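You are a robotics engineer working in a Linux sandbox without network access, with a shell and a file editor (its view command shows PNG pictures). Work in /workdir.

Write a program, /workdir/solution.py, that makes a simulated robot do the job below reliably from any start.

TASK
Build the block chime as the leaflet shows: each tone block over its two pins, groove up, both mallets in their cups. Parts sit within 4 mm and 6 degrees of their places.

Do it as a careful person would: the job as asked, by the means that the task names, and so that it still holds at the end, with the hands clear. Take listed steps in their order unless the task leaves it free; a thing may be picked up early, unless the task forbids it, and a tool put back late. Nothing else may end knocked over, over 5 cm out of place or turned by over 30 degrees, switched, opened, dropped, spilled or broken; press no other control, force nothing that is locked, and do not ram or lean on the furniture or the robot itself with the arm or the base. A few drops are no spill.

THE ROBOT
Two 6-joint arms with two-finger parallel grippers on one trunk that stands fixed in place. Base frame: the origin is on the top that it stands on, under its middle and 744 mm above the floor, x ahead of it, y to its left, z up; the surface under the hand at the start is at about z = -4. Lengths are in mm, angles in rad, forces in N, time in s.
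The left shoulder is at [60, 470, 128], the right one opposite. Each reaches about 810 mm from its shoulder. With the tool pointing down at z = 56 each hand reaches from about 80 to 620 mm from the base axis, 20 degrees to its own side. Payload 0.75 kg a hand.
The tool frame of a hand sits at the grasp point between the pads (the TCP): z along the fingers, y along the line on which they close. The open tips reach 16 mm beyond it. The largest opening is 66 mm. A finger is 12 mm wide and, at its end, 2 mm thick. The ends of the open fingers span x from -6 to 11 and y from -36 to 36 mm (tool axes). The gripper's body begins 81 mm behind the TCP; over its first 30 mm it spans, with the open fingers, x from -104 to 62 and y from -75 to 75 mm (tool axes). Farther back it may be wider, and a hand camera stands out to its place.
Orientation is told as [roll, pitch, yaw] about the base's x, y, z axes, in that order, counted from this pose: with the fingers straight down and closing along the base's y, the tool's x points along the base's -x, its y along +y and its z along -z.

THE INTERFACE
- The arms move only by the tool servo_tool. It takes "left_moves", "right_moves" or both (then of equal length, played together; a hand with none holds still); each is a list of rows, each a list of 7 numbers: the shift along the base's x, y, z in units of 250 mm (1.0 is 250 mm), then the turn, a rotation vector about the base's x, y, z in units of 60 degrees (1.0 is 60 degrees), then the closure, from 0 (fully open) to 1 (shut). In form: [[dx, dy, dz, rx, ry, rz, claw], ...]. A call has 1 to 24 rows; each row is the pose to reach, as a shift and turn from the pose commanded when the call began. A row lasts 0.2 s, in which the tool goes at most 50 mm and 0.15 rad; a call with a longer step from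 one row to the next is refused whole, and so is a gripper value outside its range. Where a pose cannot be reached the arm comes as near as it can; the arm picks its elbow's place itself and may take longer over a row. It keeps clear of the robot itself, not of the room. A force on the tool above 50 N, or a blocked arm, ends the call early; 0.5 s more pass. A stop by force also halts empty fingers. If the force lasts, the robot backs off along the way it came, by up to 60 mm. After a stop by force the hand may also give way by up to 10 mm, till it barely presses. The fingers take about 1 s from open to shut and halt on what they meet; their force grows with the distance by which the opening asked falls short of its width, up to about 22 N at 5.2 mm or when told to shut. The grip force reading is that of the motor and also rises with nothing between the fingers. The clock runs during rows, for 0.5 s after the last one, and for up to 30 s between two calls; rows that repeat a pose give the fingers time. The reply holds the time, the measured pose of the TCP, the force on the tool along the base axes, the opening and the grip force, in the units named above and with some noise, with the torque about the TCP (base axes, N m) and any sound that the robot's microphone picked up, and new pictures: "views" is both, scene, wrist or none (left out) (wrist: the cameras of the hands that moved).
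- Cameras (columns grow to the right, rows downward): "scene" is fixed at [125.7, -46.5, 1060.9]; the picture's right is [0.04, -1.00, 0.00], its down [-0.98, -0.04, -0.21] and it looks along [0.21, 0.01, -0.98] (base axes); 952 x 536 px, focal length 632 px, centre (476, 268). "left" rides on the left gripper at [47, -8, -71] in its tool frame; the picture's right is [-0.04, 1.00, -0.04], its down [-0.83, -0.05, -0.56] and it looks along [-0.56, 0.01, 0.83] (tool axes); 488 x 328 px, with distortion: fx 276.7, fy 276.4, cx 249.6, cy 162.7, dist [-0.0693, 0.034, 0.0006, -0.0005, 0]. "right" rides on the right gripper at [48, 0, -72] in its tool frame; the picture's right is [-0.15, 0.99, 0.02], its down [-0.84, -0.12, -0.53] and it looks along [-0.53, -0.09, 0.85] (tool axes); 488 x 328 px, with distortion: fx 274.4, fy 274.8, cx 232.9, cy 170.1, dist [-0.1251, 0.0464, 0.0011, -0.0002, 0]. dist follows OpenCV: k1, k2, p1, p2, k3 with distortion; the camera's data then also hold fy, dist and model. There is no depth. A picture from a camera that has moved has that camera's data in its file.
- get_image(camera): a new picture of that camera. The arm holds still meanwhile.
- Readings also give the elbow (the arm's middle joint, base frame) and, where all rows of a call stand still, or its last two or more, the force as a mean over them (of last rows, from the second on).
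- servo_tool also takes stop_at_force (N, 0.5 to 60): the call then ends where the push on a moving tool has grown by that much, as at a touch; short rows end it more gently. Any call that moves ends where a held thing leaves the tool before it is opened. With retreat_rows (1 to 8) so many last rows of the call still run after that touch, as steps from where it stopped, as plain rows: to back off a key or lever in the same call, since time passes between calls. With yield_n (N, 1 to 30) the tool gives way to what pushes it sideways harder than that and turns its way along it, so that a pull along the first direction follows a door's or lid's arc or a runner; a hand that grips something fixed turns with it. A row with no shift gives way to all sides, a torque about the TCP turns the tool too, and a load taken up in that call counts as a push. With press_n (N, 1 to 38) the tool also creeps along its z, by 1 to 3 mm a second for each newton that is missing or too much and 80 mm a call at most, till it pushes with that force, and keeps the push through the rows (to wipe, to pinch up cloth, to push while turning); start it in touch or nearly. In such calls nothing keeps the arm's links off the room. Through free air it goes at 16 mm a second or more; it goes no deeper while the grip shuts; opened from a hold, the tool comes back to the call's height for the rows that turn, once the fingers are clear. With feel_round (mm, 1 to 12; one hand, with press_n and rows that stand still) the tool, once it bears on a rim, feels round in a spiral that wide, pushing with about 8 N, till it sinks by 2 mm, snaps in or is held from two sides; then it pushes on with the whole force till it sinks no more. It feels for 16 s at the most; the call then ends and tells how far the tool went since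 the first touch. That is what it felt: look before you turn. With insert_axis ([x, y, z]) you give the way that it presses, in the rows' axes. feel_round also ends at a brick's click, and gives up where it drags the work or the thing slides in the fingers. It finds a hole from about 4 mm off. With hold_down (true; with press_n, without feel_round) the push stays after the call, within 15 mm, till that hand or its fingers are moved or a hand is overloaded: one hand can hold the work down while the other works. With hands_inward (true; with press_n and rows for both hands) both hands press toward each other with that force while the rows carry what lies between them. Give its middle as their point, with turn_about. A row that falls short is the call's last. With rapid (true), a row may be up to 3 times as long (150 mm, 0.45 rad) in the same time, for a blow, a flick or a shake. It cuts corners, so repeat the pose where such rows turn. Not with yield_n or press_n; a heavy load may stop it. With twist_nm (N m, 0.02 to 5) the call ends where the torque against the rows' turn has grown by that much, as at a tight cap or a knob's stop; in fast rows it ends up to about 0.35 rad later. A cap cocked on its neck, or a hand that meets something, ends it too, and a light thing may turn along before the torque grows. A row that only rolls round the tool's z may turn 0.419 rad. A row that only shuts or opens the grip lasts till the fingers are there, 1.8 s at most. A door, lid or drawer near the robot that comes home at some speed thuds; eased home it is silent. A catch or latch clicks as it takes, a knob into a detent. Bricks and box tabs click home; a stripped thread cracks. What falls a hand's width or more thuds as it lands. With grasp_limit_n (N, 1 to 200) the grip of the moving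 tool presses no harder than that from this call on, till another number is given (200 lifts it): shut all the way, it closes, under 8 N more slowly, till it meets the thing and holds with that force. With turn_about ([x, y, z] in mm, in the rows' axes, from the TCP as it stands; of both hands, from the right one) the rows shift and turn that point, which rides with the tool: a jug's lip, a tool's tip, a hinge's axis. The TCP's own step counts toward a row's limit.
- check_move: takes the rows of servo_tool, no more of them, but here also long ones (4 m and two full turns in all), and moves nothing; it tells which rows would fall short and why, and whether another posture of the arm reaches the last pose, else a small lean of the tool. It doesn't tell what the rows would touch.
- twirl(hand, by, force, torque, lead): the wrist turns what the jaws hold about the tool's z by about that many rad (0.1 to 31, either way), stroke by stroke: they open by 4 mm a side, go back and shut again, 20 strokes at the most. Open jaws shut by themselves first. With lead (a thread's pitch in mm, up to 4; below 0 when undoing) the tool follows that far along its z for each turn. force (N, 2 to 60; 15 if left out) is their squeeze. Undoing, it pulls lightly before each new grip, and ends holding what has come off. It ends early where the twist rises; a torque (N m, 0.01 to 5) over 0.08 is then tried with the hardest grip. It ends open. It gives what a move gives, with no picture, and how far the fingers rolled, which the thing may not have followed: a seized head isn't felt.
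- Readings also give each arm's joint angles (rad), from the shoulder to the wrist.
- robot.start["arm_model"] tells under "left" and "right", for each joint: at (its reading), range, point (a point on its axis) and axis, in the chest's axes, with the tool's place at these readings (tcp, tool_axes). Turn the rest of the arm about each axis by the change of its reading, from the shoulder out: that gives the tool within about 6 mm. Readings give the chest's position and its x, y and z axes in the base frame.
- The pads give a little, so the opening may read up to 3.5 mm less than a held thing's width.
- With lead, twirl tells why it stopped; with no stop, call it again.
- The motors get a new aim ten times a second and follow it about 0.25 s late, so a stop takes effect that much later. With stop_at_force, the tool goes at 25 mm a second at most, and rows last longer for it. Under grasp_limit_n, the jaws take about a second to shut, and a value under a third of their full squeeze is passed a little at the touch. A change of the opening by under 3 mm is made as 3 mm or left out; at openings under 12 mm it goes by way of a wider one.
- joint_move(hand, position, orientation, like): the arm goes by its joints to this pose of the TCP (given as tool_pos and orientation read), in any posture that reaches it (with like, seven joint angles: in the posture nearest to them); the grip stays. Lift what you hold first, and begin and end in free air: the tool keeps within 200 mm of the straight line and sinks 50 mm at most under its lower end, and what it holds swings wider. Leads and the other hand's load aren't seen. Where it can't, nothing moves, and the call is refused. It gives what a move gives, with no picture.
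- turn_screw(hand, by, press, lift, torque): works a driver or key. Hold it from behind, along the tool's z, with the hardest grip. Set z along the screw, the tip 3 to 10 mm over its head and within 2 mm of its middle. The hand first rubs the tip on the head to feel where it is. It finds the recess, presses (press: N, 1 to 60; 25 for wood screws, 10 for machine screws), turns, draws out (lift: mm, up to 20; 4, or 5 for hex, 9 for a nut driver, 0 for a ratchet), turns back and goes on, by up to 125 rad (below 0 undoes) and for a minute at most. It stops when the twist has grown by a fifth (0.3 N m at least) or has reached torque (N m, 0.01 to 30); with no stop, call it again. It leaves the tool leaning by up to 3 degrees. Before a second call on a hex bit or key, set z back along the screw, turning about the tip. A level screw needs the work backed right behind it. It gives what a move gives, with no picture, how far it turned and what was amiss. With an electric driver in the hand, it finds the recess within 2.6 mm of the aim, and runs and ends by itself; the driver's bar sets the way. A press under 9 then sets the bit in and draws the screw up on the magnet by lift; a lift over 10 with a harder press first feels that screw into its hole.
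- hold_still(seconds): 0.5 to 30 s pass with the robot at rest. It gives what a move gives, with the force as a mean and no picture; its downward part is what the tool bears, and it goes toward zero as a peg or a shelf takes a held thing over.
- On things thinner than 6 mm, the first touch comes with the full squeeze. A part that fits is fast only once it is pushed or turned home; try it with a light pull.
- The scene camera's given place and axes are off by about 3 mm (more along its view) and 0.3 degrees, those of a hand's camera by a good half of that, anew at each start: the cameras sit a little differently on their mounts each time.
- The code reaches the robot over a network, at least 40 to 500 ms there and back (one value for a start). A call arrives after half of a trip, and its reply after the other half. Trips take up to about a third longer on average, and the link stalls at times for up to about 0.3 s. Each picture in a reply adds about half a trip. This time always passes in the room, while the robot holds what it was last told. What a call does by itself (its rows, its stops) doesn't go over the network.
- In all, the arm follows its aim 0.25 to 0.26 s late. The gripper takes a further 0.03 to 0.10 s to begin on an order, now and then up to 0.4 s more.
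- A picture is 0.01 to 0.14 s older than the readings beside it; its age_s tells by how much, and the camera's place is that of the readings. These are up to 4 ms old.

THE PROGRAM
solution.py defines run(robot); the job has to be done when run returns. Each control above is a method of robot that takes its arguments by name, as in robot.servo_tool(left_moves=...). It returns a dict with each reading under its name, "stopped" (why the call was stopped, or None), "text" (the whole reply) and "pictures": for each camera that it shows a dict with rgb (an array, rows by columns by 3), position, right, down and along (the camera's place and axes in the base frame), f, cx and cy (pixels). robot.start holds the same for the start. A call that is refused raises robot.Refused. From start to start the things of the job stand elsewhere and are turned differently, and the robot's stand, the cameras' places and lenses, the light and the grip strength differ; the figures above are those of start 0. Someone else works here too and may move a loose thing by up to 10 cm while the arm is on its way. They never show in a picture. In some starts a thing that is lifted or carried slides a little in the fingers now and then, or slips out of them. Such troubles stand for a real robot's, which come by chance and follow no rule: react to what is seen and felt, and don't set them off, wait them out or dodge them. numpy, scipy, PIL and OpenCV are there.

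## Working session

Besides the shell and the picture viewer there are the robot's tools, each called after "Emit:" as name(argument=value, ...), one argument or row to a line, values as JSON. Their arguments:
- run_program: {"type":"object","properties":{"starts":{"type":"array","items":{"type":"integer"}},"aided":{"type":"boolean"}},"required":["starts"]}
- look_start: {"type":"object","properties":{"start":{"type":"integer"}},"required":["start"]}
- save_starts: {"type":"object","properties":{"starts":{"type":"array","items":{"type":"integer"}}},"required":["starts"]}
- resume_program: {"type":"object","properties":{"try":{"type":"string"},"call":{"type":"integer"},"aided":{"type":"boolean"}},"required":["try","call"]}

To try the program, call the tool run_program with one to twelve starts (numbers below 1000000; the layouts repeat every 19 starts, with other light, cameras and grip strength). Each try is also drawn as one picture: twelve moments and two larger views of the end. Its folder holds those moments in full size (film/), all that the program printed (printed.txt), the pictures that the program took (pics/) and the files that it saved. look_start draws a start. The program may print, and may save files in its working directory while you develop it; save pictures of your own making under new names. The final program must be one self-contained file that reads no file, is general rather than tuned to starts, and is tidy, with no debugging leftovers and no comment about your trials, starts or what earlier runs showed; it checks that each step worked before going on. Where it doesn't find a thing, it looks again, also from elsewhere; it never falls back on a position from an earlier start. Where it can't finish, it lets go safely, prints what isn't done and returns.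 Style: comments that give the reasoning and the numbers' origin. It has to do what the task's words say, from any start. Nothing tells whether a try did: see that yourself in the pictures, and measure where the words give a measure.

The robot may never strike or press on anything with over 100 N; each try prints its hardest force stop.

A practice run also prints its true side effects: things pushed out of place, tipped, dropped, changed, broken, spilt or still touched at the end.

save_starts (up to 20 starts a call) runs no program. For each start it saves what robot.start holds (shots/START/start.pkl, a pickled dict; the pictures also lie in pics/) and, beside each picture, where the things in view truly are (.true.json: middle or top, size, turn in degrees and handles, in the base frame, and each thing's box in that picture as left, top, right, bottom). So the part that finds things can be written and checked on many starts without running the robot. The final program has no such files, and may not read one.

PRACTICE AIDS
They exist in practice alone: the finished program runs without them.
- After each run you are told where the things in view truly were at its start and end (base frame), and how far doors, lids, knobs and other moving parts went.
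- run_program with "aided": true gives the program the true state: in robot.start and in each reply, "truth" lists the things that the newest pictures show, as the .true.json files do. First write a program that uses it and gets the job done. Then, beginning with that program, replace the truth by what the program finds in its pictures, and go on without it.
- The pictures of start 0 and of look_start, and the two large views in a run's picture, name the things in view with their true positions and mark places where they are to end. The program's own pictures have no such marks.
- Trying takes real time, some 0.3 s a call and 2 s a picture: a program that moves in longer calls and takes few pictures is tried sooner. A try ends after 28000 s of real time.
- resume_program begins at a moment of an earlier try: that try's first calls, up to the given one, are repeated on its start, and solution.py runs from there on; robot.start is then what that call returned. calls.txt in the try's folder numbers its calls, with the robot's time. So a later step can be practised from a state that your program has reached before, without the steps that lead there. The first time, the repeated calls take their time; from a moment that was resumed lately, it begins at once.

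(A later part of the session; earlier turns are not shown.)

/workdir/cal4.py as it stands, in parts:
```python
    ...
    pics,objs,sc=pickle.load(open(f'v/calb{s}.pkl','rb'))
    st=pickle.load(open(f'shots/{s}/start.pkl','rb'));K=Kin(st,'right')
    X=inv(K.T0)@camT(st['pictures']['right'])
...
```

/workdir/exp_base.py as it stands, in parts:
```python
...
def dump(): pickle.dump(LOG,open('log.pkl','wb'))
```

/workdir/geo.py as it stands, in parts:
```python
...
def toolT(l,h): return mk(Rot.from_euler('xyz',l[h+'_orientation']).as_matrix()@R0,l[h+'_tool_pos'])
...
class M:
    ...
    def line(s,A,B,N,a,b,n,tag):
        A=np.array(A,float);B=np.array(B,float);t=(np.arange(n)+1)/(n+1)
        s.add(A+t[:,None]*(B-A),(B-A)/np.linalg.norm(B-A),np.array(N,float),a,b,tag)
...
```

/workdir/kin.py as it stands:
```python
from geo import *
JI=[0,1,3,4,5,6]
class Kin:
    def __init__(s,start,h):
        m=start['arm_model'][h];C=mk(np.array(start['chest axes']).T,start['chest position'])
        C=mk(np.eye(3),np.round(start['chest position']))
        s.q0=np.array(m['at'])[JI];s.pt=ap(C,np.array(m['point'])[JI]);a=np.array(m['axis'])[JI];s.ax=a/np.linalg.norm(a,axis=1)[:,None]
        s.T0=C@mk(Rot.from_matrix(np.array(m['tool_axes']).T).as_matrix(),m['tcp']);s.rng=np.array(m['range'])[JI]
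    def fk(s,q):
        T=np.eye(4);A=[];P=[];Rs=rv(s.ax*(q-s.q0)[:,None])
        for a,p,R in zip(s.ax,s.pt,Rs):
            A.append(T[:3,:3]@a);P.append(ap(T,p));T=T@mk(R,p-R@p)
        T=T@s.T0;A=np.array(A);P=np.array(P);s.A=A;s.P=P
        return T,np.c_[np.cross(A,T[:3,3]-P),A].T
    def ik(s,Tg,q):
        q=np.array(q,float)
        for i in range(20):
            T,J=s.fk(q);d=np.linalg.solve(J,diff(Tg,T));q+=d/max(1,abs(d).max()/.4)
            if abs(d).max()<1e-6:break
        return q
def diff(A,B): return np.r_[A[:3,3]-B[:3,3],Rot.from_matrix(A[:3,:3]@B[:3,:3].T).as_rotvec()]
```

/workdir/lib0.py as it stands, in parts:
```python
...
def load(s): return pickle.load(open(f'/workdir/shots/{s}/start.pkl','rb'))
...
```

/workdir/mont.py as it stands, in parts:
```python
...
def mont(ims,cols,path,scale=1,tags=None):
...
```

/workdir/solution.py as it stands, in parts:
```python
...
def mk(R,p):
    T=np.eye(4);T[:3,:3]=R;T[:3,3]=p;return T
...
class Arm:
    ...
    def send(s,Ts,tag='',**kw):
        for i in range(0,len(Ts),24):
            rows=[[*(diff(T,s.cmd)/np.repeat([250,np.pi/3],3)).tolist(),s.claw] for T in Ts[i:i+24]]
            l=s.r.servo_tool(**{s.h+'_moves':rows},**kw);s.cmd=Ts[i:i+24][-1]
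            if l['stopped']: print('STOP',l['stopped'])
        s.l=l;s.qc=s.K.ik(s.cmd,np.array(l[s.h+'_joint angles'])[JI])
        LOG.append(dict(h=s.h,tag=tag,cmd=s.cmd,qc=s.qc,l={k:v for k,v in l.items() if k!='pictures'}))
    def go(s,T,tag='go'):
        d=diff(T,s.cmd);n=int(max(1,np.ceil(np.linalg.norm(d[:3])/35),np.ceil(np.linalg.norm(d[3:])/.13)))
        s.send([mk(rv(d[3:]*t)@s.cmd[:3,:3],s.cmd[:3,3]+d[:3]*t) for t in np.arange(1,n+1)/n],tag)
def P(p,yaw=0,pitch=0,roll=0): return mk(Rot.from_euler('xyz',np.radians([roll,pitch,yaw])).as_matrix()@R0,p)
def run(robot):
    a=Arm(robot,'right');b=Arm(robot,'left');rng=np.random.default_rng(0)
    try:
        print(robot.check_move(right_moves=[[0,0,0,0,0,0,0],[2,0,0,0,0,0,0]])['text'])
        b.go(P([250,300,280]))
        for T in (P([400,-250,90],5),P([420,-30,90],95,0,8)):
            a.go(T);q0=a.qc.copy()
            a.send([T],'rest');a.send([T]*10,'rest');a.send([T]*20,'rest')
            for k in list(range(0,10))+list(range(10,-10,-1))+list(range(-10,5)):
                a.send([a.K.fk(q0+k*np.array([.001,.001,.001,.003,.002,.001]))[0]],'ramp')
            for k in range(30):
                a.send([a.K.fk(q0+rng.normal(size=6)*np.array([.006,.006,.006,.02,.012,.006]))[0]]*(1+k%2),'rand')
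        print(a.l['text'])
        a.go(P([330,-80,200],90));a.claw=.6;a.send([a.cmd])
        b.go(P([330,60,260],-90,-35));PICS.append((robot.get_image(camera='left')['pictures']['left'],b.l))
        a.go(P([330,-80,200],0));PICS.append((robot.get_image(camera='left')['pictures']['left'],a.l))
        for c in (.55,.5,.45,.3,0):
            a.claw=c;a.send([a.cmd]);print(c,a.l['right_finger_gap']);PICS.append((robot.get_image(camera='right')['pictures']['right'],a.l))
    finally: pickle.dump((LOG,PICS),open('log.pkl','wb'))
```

Emit:
run_program(
  starts=[13,17,2],
  aided=true,
)

```text
start 13: the program ran to its end; ended at 177 s after 176 calls; force stops 0; side effects: none; picture: runs/005_start13/film.png
truly, at the start (base frame, mm): chime base middle [419.0, -132.0, 16.0], turned -84.0 degrees; pinned rail middle [187.0, -137.0, 15.0], turned -91.0 degrees; pinned rail middle [265.0, -165.0, 15.0], turned -79.0 degrees; red grooved tone block middle [435.0, -364.0, 2.0], turned -166.0 degrees; orange grooved tone block middle [461.0, 142.0, 2.0], turned 9.0 degrees; yellow grooved tone block middle [526.0, -433.0, 2.0], turned -7.0 degrees; green grooved tone block middle [402.0, 82.0, 2.0], turned 2.0 degrees; blue grooved tone block middle [446.0, -516.0, 2.0], turned 171.0 degrees; purple grooved tone block middle [446.0, 220.0, 2.0], turned -11.0 degrees; mallet middle [271.0, -339.0, 71.0], turned -86.0 degrees; mallet middle [272.0, -408.0, 71.0], turned -86.0 degrees; slim dark foil packet middle [251.0, 295.0, 3.0], turned 4.0 degrees; slim copper foil packet middle [420.0, 306.0, 3.0], turned 4.0 degrees; slim silver foil packet middle [246.0, 375.0, 3.0], turned 4.0 degrees; slim copper foil packet middle [416.0, 386.0, 3.0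], turned 4.0 degrees; leaflet middle [641.0, -131.0, 123.0], turned -88.0 degrees
truly, at the end (base frame, mm): chime base middle [419.0, -132.0, 16.0], turned -84.0 degrees; pinned rail middle [187.0, -137.0, 15.0], turned -91.0 degrees; pinned rail middle [265.0, -165.0, 15.0], turned -79.0 degrees; red grooved tone block middle [435.0, -364.0, 2.0], turned -166.0 degrees; orange grooved tone block middle [461.0, 142.0, 2.0], turned 9.0 degrees; yellow grooved tone block middle [526.0, -433.0, 2.0], turned -7.0 degrees; green grooved tone block middle [402.0, 82.0, 2.0], turned 2.0 degrees; blue grooved tone block middle [446.0, -516.0, 2.0], turned 171.0 degrees; purple grooved tone block middle [446.0, 220.0, 2.0], turned -11.0 degrees; mallet middle [271.0, -339.0, 71.0], turned -86.0 degrees; mallet middle [272.0, -408.0, 71.0], turned -86.0 degrees; leaflet middle [641.0, -131.0, 123.0], turned -88.0 degrees; slim dark foil packet middle [251.0, 295.0, 3.0], turned 4.0 degrees; slim copper foil packet middle [420.0, 306.0, 3.0], turned 4.0 degrees; slim silver foil packet middle [246.0, 375.0, 3.0], turned 4.0 degrees; slim copper foil packet middle [416.0, 386.0, 3.0], turned 4.0 degrees
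right hand would fall short: row 2 (row 2: the arm is stretched; short by 336.0 mm and 0.0 rad; no clear posture reaches the last pose from here)
time_s: 161.0
left_tool_pos: [251.0, 297.2, 283.1]
left_orientation: [-0.004, -0.005, 0.002]
left_wrist_force: [3.4, -2.8, 3.3]
left_moment: [-0.08, -0.08, -0.04]
left_finger_gap: 66.0
left_grasp_force: 0.1
left_joint angles: [0.737, -0.325, 0.0, 1.723, 0.0, 1.738, 0.737]
left_elbow: [31.0, 496.1, 430.9]
right_tool_pos: [407.7, -38.9, 77.2]
right_orientation: [0.18, 0.014, 1.642]
right_wrist_force: [9.9, 10.5, 1.7]
right_moment: [-0.09, 0.14, 0.03]
right_finger_gap: 66.0
right_grasp_force: 0.1
right_joint angles: [0.85, 0.977, 0.0, 0.503, 0.119, 1.799, -0.773]
right_elbow: [246.1, -258.0, 246.0]
right joints allow a turn about the tool's z of: [3.84, -2.269]
chest position: [0.1, 0.0, 128.0]
chest axes: [[1.0, 0.0, 0.0], [0.0, 1.0, 0.0], [0.0, 0.0, 1.0]]
0.55 30.1
0.5 32.9
0.45 36.0
0.3 45.9
0 66.0

start 17: the program ran to its end; ended at 211 s after 176 calls; force stops 0; side effects: none; picture: runs/005_start17/film.png
truly, at the start (base frame, mm): chime base middle [411.0, -126.0, 16.0], turned -86.0 degrees; pinned rail middle [210.0, -124.0, 15.0], turned -87.0 degrees; pinned rail middle [269.0, -125.0, 15.0], turned -90.0 degrees; red grooved tone block middle [94.0, -132.0, 3.0], turned 84.0 degrees; orange grooved tone block middle [401.0, 131.0, 3.0], turned 6.0 degrees; yellow grooved tone block middle [421.0, -313.0, 3.0], turned -175.0 degrees; green grooved tone block middle [429.0, 82.0, 3.0], turned -1.0 degrees; blue grooved tone block middle [399.0, -403.0, 3.0], turned 151.0 degrees; purple grooved tone block middle [544.0, 205.0, 3.0], turned 10.0 degrees; mallet middle [268.0, -338.0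, 65.0], turned -86.0 degrees; mallet middle [269.0, -401.0, 65.0], turned -86.0 degrees; slim copper foil packet middle [413.0, 311.0, 5.0], turned 4.0 degrees; slim dark foil packet middle [243.0, 299.0, 5.0], turned 4.0 degrees; leaflet middle [635.0, -37.0, 126.0], turned -87.0 degrees; slim copper foil packet middle [407.0, 390.0, 5.0], turned 4.0 degrees; slim silver foil packet middle [238.0, 379.0, 5.0], turned 4.0 degrees
truly, at the end (base frame, mm): chime base middle [411.0, -126.0, 16.0], turned -86.0 degrees; pinned rail middle [210.0, -124.0, 15.0], turned -87.0 degrees; pinned rail middle [269.0, -125.0, 15.0], turned -90.0 degrees; red grooved tone block middle [94.0, -132.0, 3.0], turned 84.0 degrees; orange grooved tone block middle [401.0, 131.0, 3.0], turned 6.0 degrees; yellow grooved tone block middle [421.0, -313.0, 3.0], turned -175.0 degrees; green grooved tone block middle [429.0, 82.0, 3.0], turned -1.0 degrees; blue grooved tone block middle [399.0, -403.0, 3.0], turned 151.0 degrees; purple grooved tone block middle [544.0, 205.0, 3.0], turned 10.0 degrees; mallet middle [268.0, -338.0, 65.0], turned -86.0 degrees; mallet middle [269.0, -401.0, 65.0], turned -86.0 degrees; leaflet middle [635.0, -37.0, 126.0], turned -87.0 degrees; slim dark foil packet middle [243.0, 299.0, 5.0], turned 4.0 degrees; slim copper foil packet middle [413.0, 311.0, 5.0], turned 4.0 degrees; slim silver foil packet middle [238.0, 379.0, 5.0], turned 4.0 degrees; slim copper foil packet middle [407.0, 390.0, 5.0], turned 4.0 degrees
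right hand would fall short: row 2 (row 2: joint 5 at its end (1 is at the shoulder); short by 309.0 mm and 0.0 rad; no clear posture reaches the last pose from here)
time_s: 190.4
left_tool_pos: [251.3, 298.8, 284.1]
left_orientation: [-0.005, -0.002, 0.002]
left_wrist_force: [3.4, -2.6, 2.1]
left_moment: [-0.08, -0.14, 0.04]
left_finger_gap: 65.9
left_grasp_force: 0.1
left_joint angles: [0.728, -0.326, 0.0, 1.721, 0.003, 1.742, 0.73]
left_elbow: [30.0, 496.1, 431.0]
right_tool_pos: [408.7, -36.4, 81.7]
right_orientation: [0.175, 0.007, 1.644]
right_wrist_force: [3.6, 2.6, 0.2]
right_moment: [0.13, -0.04, 0.0]
right_finger_gap: 65.9
right_grasp_force: 0.0
right_joint angles: [0.852, 0.993, 0.0, 0.456, 0.12, 1.822, -0.77]
right_elbow: [247.1, -256.0, 242.0]
right joints allow a turn about the tool's z of: [3.665, -2.269]
chest position: [0.2, -0.2, 128.0]
chest axes: [[1.0, 0.0, 0.0], [0.0, 1.0, 0.0], [0.0, 0.0, 1.0]]
0.55 30.0
0.5 33.1
0.45 35.9
0.3 46.0
0 65.9

start 2: the program ran to its end; ended at 169 s after 176 calls; force stops 0; side effects: none; picture: runs/005_start2/film.png
truly, at the start (base frame, mm): chime base middle [400.0, -217.0, 15.0], turned -89.0 degrees; pinned rail middle [184.0, -137.0, 15.0], turned 90.0 degrees; pinned rail middle [80.0, -181.0, 15.0], turned 82.0 degrees; red grooved tone block middle [481.0, -403.0, 3.0], turned -2.0 degrees; orange grooved tone block middle [247.0, -109.0, 3.0], turned -73.0 degrees; yellow grooved tone block middle [427.0, -516.0, 3.0], turned -113.0 degrees; green grooved tone block middle [378.0, -3.0, 3.0], turned -7.0 degrees; blue grooved tone block middle [214.0, -321.0, 3.0], turned 47.0 degrees; purple grooved tone block middle [353.0, 78.0, 3.0], turned 0.0 degrees; mallet middle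 [253.0, -439.0, 64.0], turned -87.0 degrees; mallet middle [254.0, -501.0, 64.0], turned -87.0 degrees; press base middle [382.0, 461.0, 93.0], turned -87.0 degrees; leaflet middle [600.0, 472.0, 134.0], turned -87.0 degrees; press beam middle [267.0, 456.0, 6.0], turned -87.0 degrees; slim copper foil packet middle [406.0, 287.0, 4.0], turned 3.0 degrees; white collar middle [189.0, 422.0, 2.0], turned -87.0 degrees
truly, at the end (base frame, mm): chime base middle [400.0, -217.0, 15.0], turned -89.0 degrees; pinned rail middle [184.0, -137.0, 15.0], turned 90.0 degrees; pinned rail middle [80.0, -181.0, 15.0], turned 82.0 degrees; red grooved tone block middle [481.0, -403.0, 3.0], turned -2.0 degrees; orange grooved tone block middle [247.0, -109.0, 3.0], turned -73.0 degrees; yellow grooved tone block middle [427.0, -516.0, 3.0], turned -113.0 degrees; green grooved tone block middle [378.0, -3.0, 3.0], turned -7.0 degrees; blue grooved tone block middle [214.0, -321.0, 3.0], turned 47.0 degrees; purple grooved tone block middle [353.0, 78.0, 3.0], turned 0.0 degrees; mallet middle [253.0, -439.0, 64.0], turned -87.0 degrees; mallet middle [254.0, -501.0, 64.0], turned -87.0 degrees; slim dark foil packet middle [240.0, 199.0, 4.0], turned 3.0 degrees; slim copper foil packet middle [410.0, 207.0, 4.0], turned 3.0 degrees; leaflet middle [624.0, -102.0, 134.0], turned -85.0 degrees; slim silver foil packet middle [236.0, 279.0, 4.0], turned 3.0 degrees; slim copper foil packet middle [406.0, 287.0, 4.0], turned 3.0 degrees
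right hand would fall short: row 2 (row 2: joint 5 at its end (1 is at the shoulder); short by 276.0 mm and 0.0 rad; no clear posture reaches the last pose from here)
time_s: 153.9
left_tool_pos: [252.1, 301.1, 278.8]
left_orientation: [0.016, 0.005, 0.002]
left_wrist_force: [1.4, -1.6, -1.5]
left_moment: [-0.03, 0.0, -0.01]
left_finger_gap: 66.1
left_grasp_force: 0.0
left_joint angles: [0.728, -0.319, 0.0, 1.731, -0.009, 1.744, 0.728]
left_elbow: [32.1, 494.8, 432.2]
right_tool_pos: [409.4, -33.7, 70.8]
right_orientation: [0.18, 0.019, 1.663]
right_wrist_force: [8.8, 9.6, -1.6]
right_moment: [0.14, -0.06, 0.0]
right_finger_gap: 66.1
right_grasp_force: 0.0
right_joint angles: [0.857, 1.051, 0.0, 0.382, 0.115, 1.852, -0.782]
right_elbow: [250.1, -251.0, 226.1]
right joints allow a turn about the tool's z of: [3.84, -2.269]
chest position: [0.1, -0.0, 128.0]
chest axes: [[1.0, 0.0, 0.0], [0.0, 1.0, 0.0], [0.0, 0.0, 1.0]]
0.55 30.1
0.5 32.9
0.45 36.0
0.3 46.1
0 66.1
```

```bash
cd /workdir; python3 -c "import matplotlib; print(matplotlib.__version__)"; cat > plot.py <<'E'
import numpy as np,cv2
CO=[(220,0,0),(0,140,0),(0,0,220),(200,120,0),(150,0,150),(0,150,150)]
def plot(series,title='',W=620,H=200):
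    im=np.full((H,W,3),255,np.uint8);lo=min(np.min(s) for s in series);hi=max(np.max(s) for s in series)+1e-9
    f=lambda v:H-8-(v-lo)/(hi-lo)*(H-28)
    cv2.line(im,(0,int(f(0))),(W,int(f(0))),(200,200,200))
    for s,c in zip(series,CO):
        pts=np.c_[np.linspace(5,W-5,len(s)),f(np.array(s))].astype(np.int32);cv2.polylines(im,[pts],False,c,1,cv2.LINE_AA)
        for p in pts: cv2.circle(im,tuple(p),2,c,-1)
    cv2.putText(im,'%s [%.2f, %.2f]'%(title,lo,hi),(5,14),0,.45,(0,0,0),1,cv2.LINE_AA);cv2.rectangle(im,(0,0),(W-1,H-1),(0,0,0));return im
E
cat > fr1.py <<'E'
from kin import *; from mont import *; from plot import *
np.set_printoptions(precision=2,suppress=True,linewidth=200)
ims=[[] for i in range(6)]
for s in (13,2):
    LOG,PICS=pickle.load(open(f'runs/005_start{s}/log.pkl','rb'))
    st=pickle.load(open(f'shots/{s}/start.pkl','rb'));K=Kin(st,'right')
    L=[l for l in LOG if l['h']=='right' and l['tag'] in('rest','ramp','rand')]
    qc=np.array([l['qc'] for l in L]);qm=np.array([K.ik(toolT(l['l'],'right'),l['qc']) for l in L])
    n=len(L)//2;q0=np.repeat(qc[[0,n]],n,0)
    for j in range(6): ims[j].append(plot([(qc-q0)[:,j]*1e3,(qm-q0)[:,j]*1e3,(qc-qm)[:,j]*1e3],f's{s} j{j+1}',W=950,H=220))
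mont(sum(ims,[]),2,'v/a.png')
mont([p[0]['rgb'] for p in PICS[:2]],2,'v/b.png',1.6)
E
python3 fr1.py
```

```text
Traceback (most recent call last):
  File "<string>", line 1, in <module>
    import matplotlib; print(matplotlib.__version__)
    ^^^^^^^^^^^^^^^^^
ModuleNotFoundError: No module named 'matplotlib'
```

View /workdir/v/a.png

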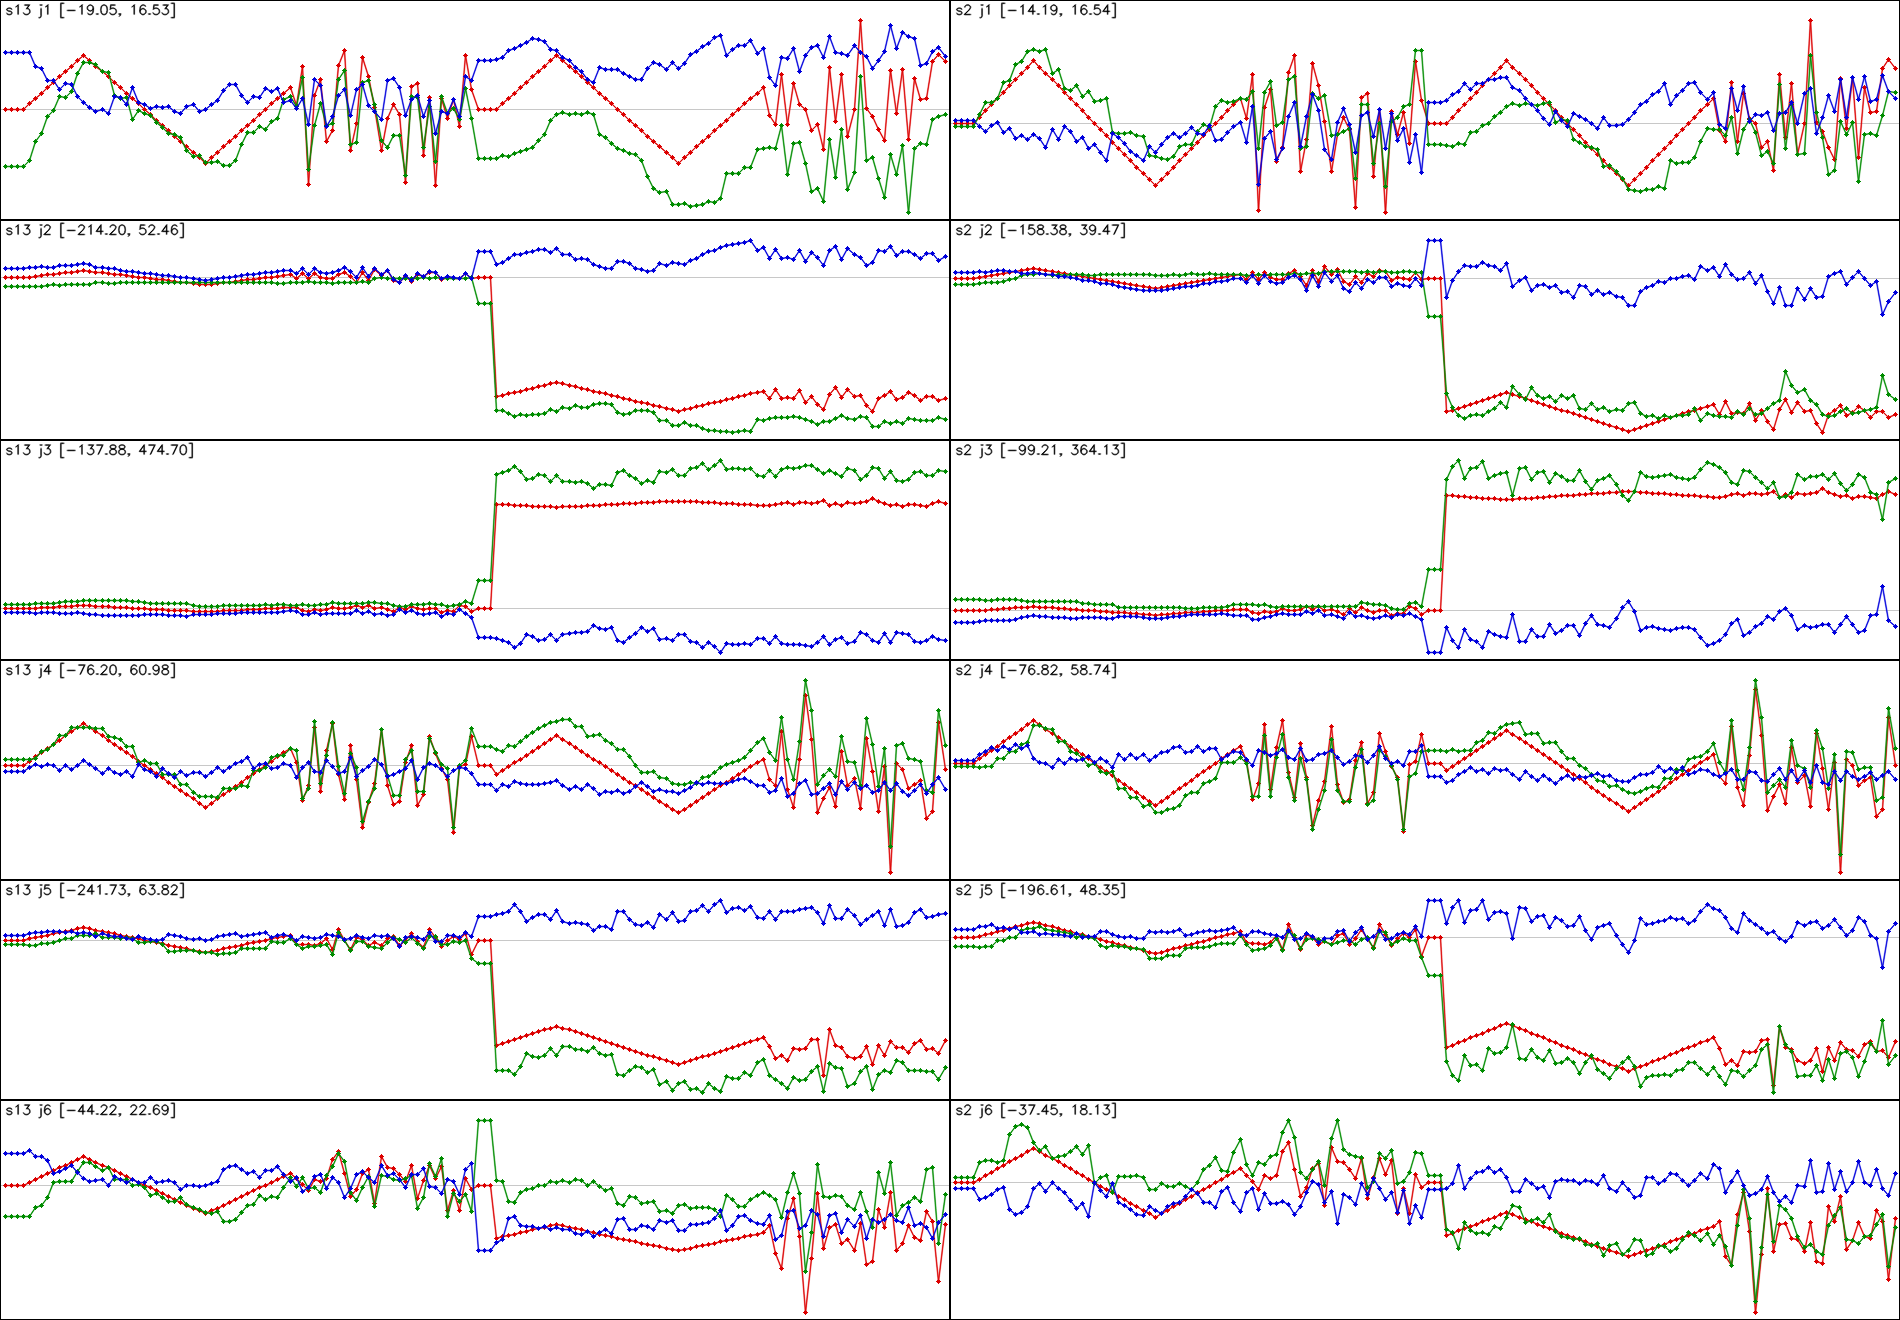

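View /workdir/v/b.png

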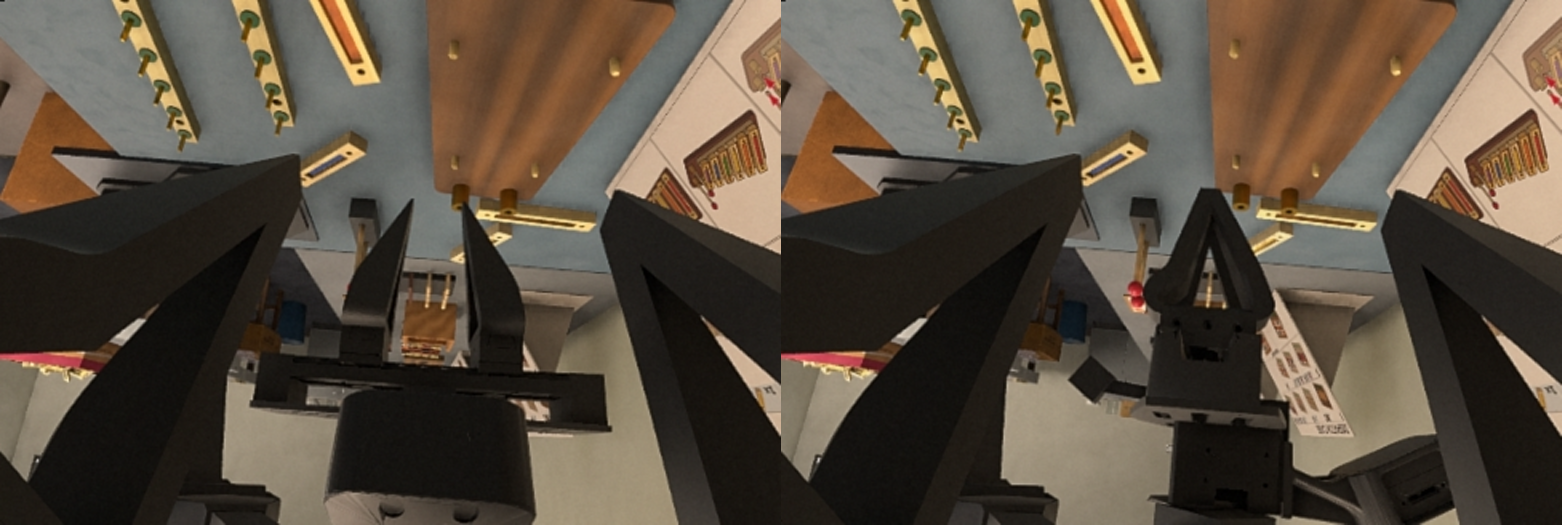

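```bash
cd /workdir; cat > fr2.py <<'E'
from kin import *; from mont import *; from plot import *
np.set_printoptions(precision=1,suppress=True,linewidth=200)
for s in (13,17,2):
    LOG,PICS=pickle.load(open(f'runs/005_start{s}/log.pkl','rb'))
    st=pickle.load(open(f'shots/{s}/start.pkl','rb'));K=Kin(st,'right')
    L=[l for l in LOG if l['h']=='right' and l['tag'] in('rest','ramp','rand')];L=L[:len(L)//2]
    qc=np.array([l['qc'] for l in L]);qm=np.array([K.ik(toolT(l['l'],'right'),l['qc']) for l in L])
    tau=np.array([-(K.fk(q)[1].T@np.r_[np.array(l['l']['right_wrist_force'])/1e3,l['l']['right_moment']]) for q,l in zip(qm,L)])
    if s==13:
        for i in list(range(0,26))+list(range(48,58)): print(i,diff(L[i]['cmd'],L[0]['cmd'])[:3],(qc[i]-qc[0])*1e3,(qm[i]-qm[0])*1e3,np.round(tau[i]*10,1))
    de=np.diff(qc-qm,axis=0)*1e3;dt=np.diff(tau,axis=0)
    k=(de*dt).sum(0)/(dt*dt).sum(0);res=de-k*dt
    print(s,'mrad/Nm',k,'res ramp',res[2:47].std(0),'rand',res[48:].std(0),'tau range',np.round(tau.min(0)*10,1),np.round(tau.max(0)*10,1))
    J=K.fk(qc[0])[1];c=res@J.T*1e-3;c[:,3:]*=1e3;print('  cart',c[2:47].std(0),c[48:].std(0))
E
python3 fr2.py
```

```text
0 [0. 0. 0.] [0. 0. 0. 0. 0. 0.] [0. 0. 0. 0. 0. 0.] [-1.1 14.7 13.9 -0.4  1.7  0.4]
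1 [0. 0. 0.] [0. 0. 0. 0. 0. 0.] [0. 0. 0. 0. 0. 0.] [-4.7  9.1  7.9 -2.  -0.2 -0.1]
2 [0. 0. 0.] [0. 0. 0. 0. 0. 0.] [0. 0. 0. 0. 0. 0.] [ 1.1  8.3 10.7  0.6  2.2 -0.1]
3 [ 0. -0.  0.] [ 0. -0.  0. -0.  0.  0.] [-0.  0. -0. -0.  0. -0.] [ 1.9 11.1 10.   1.2  0.3  0.1]
4 [-1.2  0.4 -0.7] [1. 1. 1. 3. 2. 1.] [ 1.  -0.2  0.6  0.  -0.4  0. ] [-1.8 12.6 10.7 -0.2  0.6  0.5]
5 [-2.3  0.8 -1.4] [2. 2. 2. 6. 4. 2.] [ 4.5 -0.1  3.1  1.  -1.2  3.2] [-0.6  8.1  8.4  0.4  0.7  0.2]
6 [-3.5  1.2 -2. ] [3. 3. 3. 9. 6. 3.] [6.  0.6 2.7 5.4 1.9 3.9] [-2.   9.   6.2 -1.9  1.4 -0.4]
7 [-4.6  1.6 -2.7] [ 4.  4.  4. 12.  8.  4.] [9.2 2.3 4.  6.9 1.7 6.5] [ 2.6 10.  10.3  0.9  3.6  0. ]
8 [-5.8  2.  -3.3] [ 5.  5.  5. 15. 10.  5.] [10.2  2.8  5.5 11.   4.4 12. ] [1.6 5.6 2.2 0.6 0.3 0.2]
9 [-6.9  2.3 -4. ] [ 6.  6.  6. 18. 12.  6.] [12.8  1.8  7.  17.4  6.4 12.2] [-1.9  7.4  9.2 -0.6  3.8  0. ]
10 [-8.1  2.7 -4.6] [ 7.  7.  7. 21. 14.  7.] [12.7  3.2  9.7 17.1 10.3 12.2] [ 0.6  3.6  9.1 -0.2  4.4  0.2]
11 [-9.3  3.1 -5.3] [ 8.  8.  8. 24. 16.  8.] [13.9  3.  10.4 22.5 10.5 12.3] [ 1.8  6.8  4.4  1.2  1.2 -0.1]
12 [-10.4   3.5  -5.9] [ 9.  9.  9. 27. 18.  9.] [17.2  3.2  9.8 22.7 15.3 15.6] [2.3 9.5 9.1 0.9 1.7 0.1]
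13 [-11.6   3.9  -6.6] [10. 10. 10. 30. 20. 10.] [19.3  2.9 13.2 22.5 15.7 18.7] [ 2.7  9.   8.6  0.9  1.9 -0.2]
14 [-10.4   3.5  -5.9] [ 9.  9.  9. 27. 18.  9.] [19.3  3.1 13.4 22.5 15.4 18.7] [ 0.5  9.2 11.  -0.   4.  -0.2]
15 [-9.3  3.1 -5.3] [ 8.  8.  8. 24. 16.  8.] [18.9  6.4 13.  22.2 18.3 17.4] [-2.6  3.4  0.  -1.6 -2.1 -0.3]
16 [-8.1  2.7 -4.6] [ 7.  7.  7. 21. 14.  7.] [17.6  5.6 14.3 22.4 11.9 16. ] [-1.6  0.2 -2.8 -0.3 -1.5  0.1]
17 [-6.9  2.3 -4. ] [ 6.  6.  6. 18. 12.  6.] [17.3  5.3 14.4 16.1 12.  17. ] [-0.4  1.2 -4.9  0.  -3.9 -0.1]
18 [-5.8  2.  -3.3] [ 5.  5.  5. 15. 10.  5.] [13.1  5.1 14.3 16.  12.3 12.9] [ -0.1  -1.9 -10.   -0.5  -6.5  -0.4]
19 [-4.6  1.6 -2.7] [ 4.  4.  4. 12.  8.  4.] [12.5  6.  14.  14.  10.4 13. ] [ 0.5 -0.6 -3.1 -0.4 -3.  -0.2]
20 [-3.5  1.2 -2. ] [3. 3. 3. 9. 6. 3.] [12.6  6.5 12.9  9.1 11.2 13.1] [ -0.3  -7.  -13.1  -0.8  -6.9  -0.1]
21 [-2.3  0.8 -1.4] [2. 2. 2. 6. 4. 2.] [ 8.6  6.  10.7  9.4 10.3 10.9] [ -1.6  -9.3 -21.5  -1.1  -9.6  -0.3]
22 [-1.2  0.4 -0.7] [1. 1. 1. 3. 2. 1.] [10.3  5.7 10.6 -2.   3.8 11. ] [ -0.8  -5.8 -13.6  -1.1  -7.6  -0.3]
23 [ 0. -0.  0.] [-0.  0. -0.  0.  0. -0.] [ 9.7  6.5  6.5 -1.1  4.4 10.2] [ -1.2  -5.7 -19.8  -1.2 -10.4  -0.2]
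24 [ 1.2 -0.4  0.7] [-1. -1. -1. -3. -2. -1.] [ 9.4  5.6  4.1 -2.6  5.   7.4] [ 1.8 -4.7 -9.4  0.2 -4.1 -0.2]
25 [ 2.3 -0.8  1.4] [-2. -2. -2. -6. -4. -2.] [ 8.1  5.7  4.  -2.6  5.1  8.2] [ -1.5  -8.2 -17.   -1.   -7.7   0. ]
48 [-0.3  0.6 -0.7] [ 0.8 -0.8  3.8  2.1 -6.4  2.2] [11.1  6.2 -0.8  6.4  1.5 10.6] [-1.3  6.4 10.1 -1.5  2.6 -0.2]
49 [ 3.   0.2 -1.1] [  7.8   5.7  -4.2 -25.3  -7.5   0.2] [ 16.4   5.8   0.4 -27.8  -5.3  13.5] [  2.7  -4.  -18.6  -0.1  -9.8  -0.4]
50 [ 7.6 -5.1  2.6] [-14.   -1.3  -7.5 -14.6  -6.5  -1.9] [ -0.5   6.9  -2.4 -20.9  -2.4   9.8] [  2.9  -6.  -15.7   2.   -6.6   0.4]
51 [-1.9  5.9 -2.3] [ 2.5  6.3 -0.8 27.3 -8.   2.1] [ 7.5  5.9 -1.  27.2 -2.5 10. ] [-1.8  0.7 -2.6 -0.1 -1.9  0.4]
52 [2.7 0.4 1. ] [  5.4   0.6  -4.5 -18.4  -5.5   1.3] [ 11.6   5.4   0.1 -17.5  -1.7   8.5] [-1.2 -2.3 -2.9 -1.  -0.6 -0.1]
53 [ 0.1 -0.5  0.8] [-6.1 -1.3 -1.  10.8  2.6  2.1] [ 7.6  5.6  0.6  3.   1.3 14.4] [-1.6 -2.5  1.6  0.2  3.2  0.4]
54 [-0.8  4.1 -0.9] [ -3.9  -0.8   4.7  29.9 -15.1   9.1] [  7.9   4.9   5.9  26.1 -14.9  17.5] [ 2.5  5.4 17.6  1.7  8.5  0.5]
55 [-4.6 -0.5 -2.3] [ 8.1  4.7  1.6 -6.3 17.5 11.8] [16.   6.7  3.5 -4.9 19.4 21.9] [ 0.9 -1.7 -4.5 -0.2 -1.  -0.1]
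56 [-0.7 -0.6 -3.7] [ 10.8   7.9   2.1 -24.2  -0.1   3.9] [ 17.8   5.7   5.3 -24.4   6.6  19.3] [ 5.8 -1.1 -9.1  1.4 -5.7 -0.7]
57 [ 2.   0.6 -1.6] [ -7.7   2.4   2.6  13.9 -14.2  -4. ] [ 4.   5.8  5.   4.4 -9.6  8.2] [0.1 6.2 6.4 0.9 0.4 0.3]
13 mrad/Nm [ 1.9  1.5  2.8 11.4  1.2  6. ] res ramp [1.4 1.2 2.8 3.3 2.7 1.7] rand [3.9 7.3 4.9 5.1 6.  3.7] tau range [ -5.5 -12.5 -21.7  -3.3 -10.4  -0.7] [ 5.8 14.7 19.4  2.3 10.9  0.6]
  cart [0.7 0.7 0.9 3.2 2.9 1.9] [1.6 1.2 3.  7.1 9.6 5.4]
17 mrad/Nm [ 1.5  2.1  3.2  7.5  1.4 45.4] res ramp [1.3 1.3 2.8 2.7 2.9 2. ] rand [5.3 7.3 4.2 5.6 5.6 4.6] tau range [ -5.4 -12.5 -19.4  -3.  -10.2  -0.6] [ 3.6 11.  18.2  2.3 12.3  0.8]
  cart [0.7 0.6 0.9 2.3 3.  2.3] [1.7 1.4 3.  7.4 8.6 6.4]
2 mrad/Nm [ 3.8  1.2  1.8  7.9  2.7 11.1] res ramp [1.6 1.2 2.2 3.4 2.8 2.9] rand [4.7 7.4 4.6 4.7 7.3 4.4] tau range [ -2.8 -11.8 -21.7  -2.  -12.7  -0.7] [ 6.   5.5 18.4  2.7 14.2  0.8]
  cart [0.7 0.7 0.8 3.  3.1 2.6] [1.6 1.2 2.9 7.3 8.8 5.4]
```

```bash
cd /workdir; python3 - <<'E'
s=open('runs/005_start2/solution.py').read()
s=s[:s.index('def run(robot)')]
open('exp2_base.py','w').write(s)
s+='''
def run(robot):
    a=Arm(robot,'right');rng=np.random.default_rng(0)
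    try:
        T=P([400,-200,90],5);a.go(T);q0=a.qc.copy()
        def sh(*d): return mk(T[:3,:3],T[:3,3]+d)
        def jq(d): return a.K.fk(q0+d)[0]
        for k in range(14): a.send([sh(0,0,.02*(-1)**k)],'tiny')
        for k in range(14): a.send([sh(0,0,15),sh(0,0,8),T],'outback')
        for k in range(12): a.send([sh(0,0,15)],'up');a.send([sh(0,0,8),T],'down')
        for k in range(14): a.send([jq(np.array([.3,1,.8,.7,.7,.3])*.016*(1-i/10)*(-1)**i) for i in range(11)],'dither')
        for k in range(10): a.send([sh(0,0,15)],'up');a.send([jq(np.array([.3,1,.8,.7,.7,.3])*.016*(1-i/10)*(-1)**i) for i in range(11)],'dither2')
        for k in list(range(1,16))+list(range(14,-1,-1)): a.send([sh(0,0,2*k)],'zramp')
    finally: pickle.dump((LOG,PICS),open('log.pkl','wb'))
'''
open('solution.py','w').write(s)
E
cat > fr3.py <<'E'
from kin import *; from mont import *; from plot import *
np.set_printoptions(precision=2,suppress=True,linewidth=200)
ims=[]
for s in (13,2):
    LOG,PICS=pickle.load(open(f'runs/006_start{s}/log.pkl','rb'))
    st=pickle.load(open(f'shots/{s}/start.pkl','rb'));K=Kin(st,'right')
    L=[l for l in LOG if l['tag'] not in('go','up')]
    e=np.array([K.ik(toolT(l['l'],'right'),l['qc'])-l['qc'] for l in L])*1e3
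    c=np.array([diff(toolT(l['l'],'right'),l['cmd']) for l in L]);c[:,3:]*=1e3
    tags=np.array([l['tag'] for l in L])
    for t in dict.fromkeys(tags): print(s,t,'sd',c[tags==t].std(0),'sd of steps',np.diff(c[tags==t],axis=0).std(0),np.diff(e[tags==t],axis=0).std(0))
    ims+=[plot(c[:,:3].T,'xyz',1500,220),plot(e[:,:3].T,'j123',1500,220),plot(e[:,3:].T,'j456',1500,220)]
mont(ims,1,'v/a.png')
E
```

```text
(no output)
```

Emit:
run_program(
  starts=[13,2],
  aided=true,
)

```text
start 13: the program ran to its end; ended at 157 s after 117 calls; force stops 0; side effects: none; picture: runs/006_start13/film.png
truly, at the start (base frame, mm): chime base middle [419.0, -132.0, 16.0], turned -84.0 degrees; pinned rail middle [187.0, -137.0, 15.0], turned -91.0 degrees; pinned rail middle [265.0, -165.0, 15.0], turned -79.0 degrees; red grooved tone block middle [435.0, -364.0, 2.0], turned -166.0 degrees; orange grooved tone block middle [461.0, 142.0, 2.0], turned 9.0 degrees; yellow grooved tone block middle [526.0, -433.0, 2.0], turned -7.0 degrees; green grooved tone block middle [402.0, 82.0, 2.0], turned 2.0 degrees; blue grooved tone block middle [446.0, -516.0, 2.0], turned 171.0 degrees; purple grooved tone block middle [446.0, 220.0, 2.0], turned -11.0 degrees; mallet middle [271.0, -339.0, 71.0], turned -86.0 degrees; mallet middle [272.0, -408.0, 71.0], turned -86.0 degrees; slim dark foil packet middle [251.0, 295.0, 3.0], turned 4.0 degrees; slim copper foil packet middle [420.0, 306.0, 3.0], turned 4.0 degrees; slim silver foil packet middle [246.0, 375.0, 3.0], turned 4.0 degrees; slim copper foil packet middle [416.0, 386.0, 3.0], turned 4.0 degrees; leaflet middle [641.0, -131.0, 123.0], turned -88.0 degrees
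truly, at the end (base frame, mm): chime base middle [419.0, -132.0, 16.0], turned -84.0 degrees; pinned rail middle [187.0, -137.0, 15.0], turned -91.0 degrees; pinned rail middle [265.0, -165.0, 15.0], turned -79.0 degrees; red grooved tone block middle [435.0, -364.0, 2.0], turned -166.0 degrees; orange grooved tone block middle [461.0, 142.0, 2.0], turned 9.0 degrees; yellow grooved tone block middle [526.0, -433.0, 2.0], turned -7.0 degrees; green grooved tone block middle [402.0, 82.0, 2.0], turned 2.0 degrees; blue grooved tone block middle [446.0, -516.0, 2.0], turned 171.0 degrees; purple grooved tone block middle [446.0, 220.0, 2.0], turned -11.0 degrees; mallet middle [271.0, -339.0, 71.0], turned -86.0 degrees; leaflet middle [641.0, -131.0, 123.0], turned -88.0 degrees; slim dark foil packet middle [251.0, 295.0, 3.0], turned 4.0 degrees; slim copper foil packet middle [420.0, 306.0, 3.0], turned 4.0 degrees; slim silver foil packet middle [246.0, 375.0, 3.0], turned 4.0 degrees; slim copper foil packet middle [416.0, 386.0, 3.0], turned 4.0 degrees; wing nut middle [201.0, 450.0, 4.0], turned -86.0 degrees

start 2: the program ran to its end; ended at 152 s after 117 calls; force stops 0; side effects: none; picture: runs/006_start2/film.png
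truly, at the start (base frame, mm): chime base middle [400.0, -217.0, 15.0], turned -89.0 degrees; pinned rail middle [184.0, -137.0, 15.0], turned 90.0 degrees; pinned rail middle [80.0, -181.0, 15.0], turned 82.0 degrees; red grooved tone block middle [481.0, -403.0, 3.0], turned -2.0 degrees; orange grooved tone block middle [247.0, -109.0, 3.0], turned -73.0 degrees; yellow grooved tone block middle [427.0, -516.0, 3.0], turned -113.0 degrees; green grooved tone block middle [378.0, -3.0, 3.0], turned -7.0 degrees; blue grooved tone block middle [214.0, -321.0, 3.0], turned 47.0 degrees; purple grooved tone block middle [353.0, 78.0, 3.0], turned 0.0 degrees; mallet middle [253.0, -439.0, 64.0], turned -87.0 degrees; mallet middle [254.0, -501.0, 64.0], turned -87.0 degrees; press base middle [382.0, 461.0, 93.0], turned -87.0 degrees; leaflet middle [600.0, 472.0, 134.0], turned -87.0 degrees; press beam middle [267.0, 456.0, 6.0], turned -87.0 degrees; slim copper foil packet middle [406.0, 287.0, 4.0], turned 3.0 degrees; white collar middle [189.0, 422.0, 2.0], turned -87.0 degrees
truly, at the end (base frame, mm): chime base middle [400.0, -217.0, 15.0], turned -89.0 degrees; pinned rail middle [184.0, -137.0, 15.0], turned 90.0 degrees; pinned rail middle [80.0, -181.0, 15.0], turned 82.0 degrees; red grooved tone block middle [481.0, -403.0, 3.0], turned -2.0 degrees; orange grooved tone block middle [247.0, -109.0, 3.0], turned -73.0 degrees; yellow grooved tone block middle [427.0, -516.0, 3.0], turned -113.0 degrees; green grooved tone block middle [378.0, -3.0, 3.0], turned -7.0 degrees; blue grooved tone block middle [214.0, -321.0, 3.0], turned 47.0 degrees; purple grooved tone block middle [353.0, 78.0, 3.0], turned 0.0 degrees; mallet middle [253.0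, -439.0, 64.0], turned -87.0 degrees; press base middle [382.0, 461.0, 93.0], turned -87.0 degrees; leaflet middle [600.0, 472.0, 134.0], turned -87.0 degrees; press beam middle [267.0, 456.0, 6.0], turned -87.0 degrees; leaflet middle [624.0, -102.0, 134.0], turned -85.0 degrees; slim copper foil packet middle [406.0, 287.0, 4.0], turned 3.0 degrees; white collar middle [189.0, 422.0, 2.0], turned -87.0 degrees
```

```bash
cd /workdir; python3 fr3.py
```

```text
13 tiny sd [0.   0.   0.02 0.   0.   0.  ] sd of steps [0.   0.   0.04 0.   0.   0.  ] [0.   0.05 0.07 0.   0.12 0.  ]
13 outback sd [0.65 0.42 1.   1.89 1.9  0.81] sd of steps [0.68 0.47 0.96 2.17 2.09 0.36] [0.82 0.77 3.22 0.78 2.52 1.06]
13 down sd [0.42 0.42 0.77 1.18 1.58 0.55] sd of steps [0.66 0.63 1.09 1.95 1.64 0.57] [0.8  0.53 4.29 1.27 2.9  1.24]
13 dither sd [0.59 0.6  0.8  2.37 2.78 2.28] sd of steps [0.9  0.97 0.97 3.29 2.66 3.44] [2.56 1.34 3.21 1.62 4.26 5.43]
13 dither2 sd [0.82 0.81 1.02 3.25 2.61 1.75] sd of steps [1.23 1.14 1.34 4.14 3.62 2.31] [1.56 1.86 5.3  2.55 2.57 1.83]
13 zramp sd [0.96 1.08 5.14 6.56 8.34 0.33] sd of steps [0.49 0.43 1.13 1.87 2.4  0.37] [0.56 1.99 2.77 0.72 2.45 0.71]
2 tiny sd [0.   0.   0.02 0.   0.   0.  ] sd of steps [0.   0.   0.04 0.   0.   0.  ] [0.   0.05 0.07 0.   0.12 0.  ]
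2 outback sd [0.58 0.62 0.91 1.27 1.47 0.59] sd of steps [0.73 0.58 0.97 1.82 2.27 0.73] [0.85 0.62 4.13 0.97 3.72 1.4 ]
2 down sd [0.34 0.28 0.57 1.38 1.27 0.49] sd of steps [0.46 0.34 0.81 1.8  1.48 0.79] [0.53 0.74 3.58 1.04 3.68 1.02]
2 dither sd [0.57 0.6  0.83 2.95 2.51 1.71] sd of steps [0.76 0.63 0.79 3.08 2.07 2.03] [1.04 1.05 2.88 2.01 2.7  2.86]
2 dither2 sd [0.74 0.45 0.81 1.59 2.91 1.86] sd of steps [0.97 0.47 0.98 2.3  3.4  2.63] [1.5  2.11 2.37 1.74 2.21 3.66]
2 zramp sd [1.06 0.83 5.46 6.62 8.28 0.67] sd of steps [0.37 0.32 1.07 1.46 2.05 0.64] [0.5  1.89 2.39 0.84 2.18 0.93]
```

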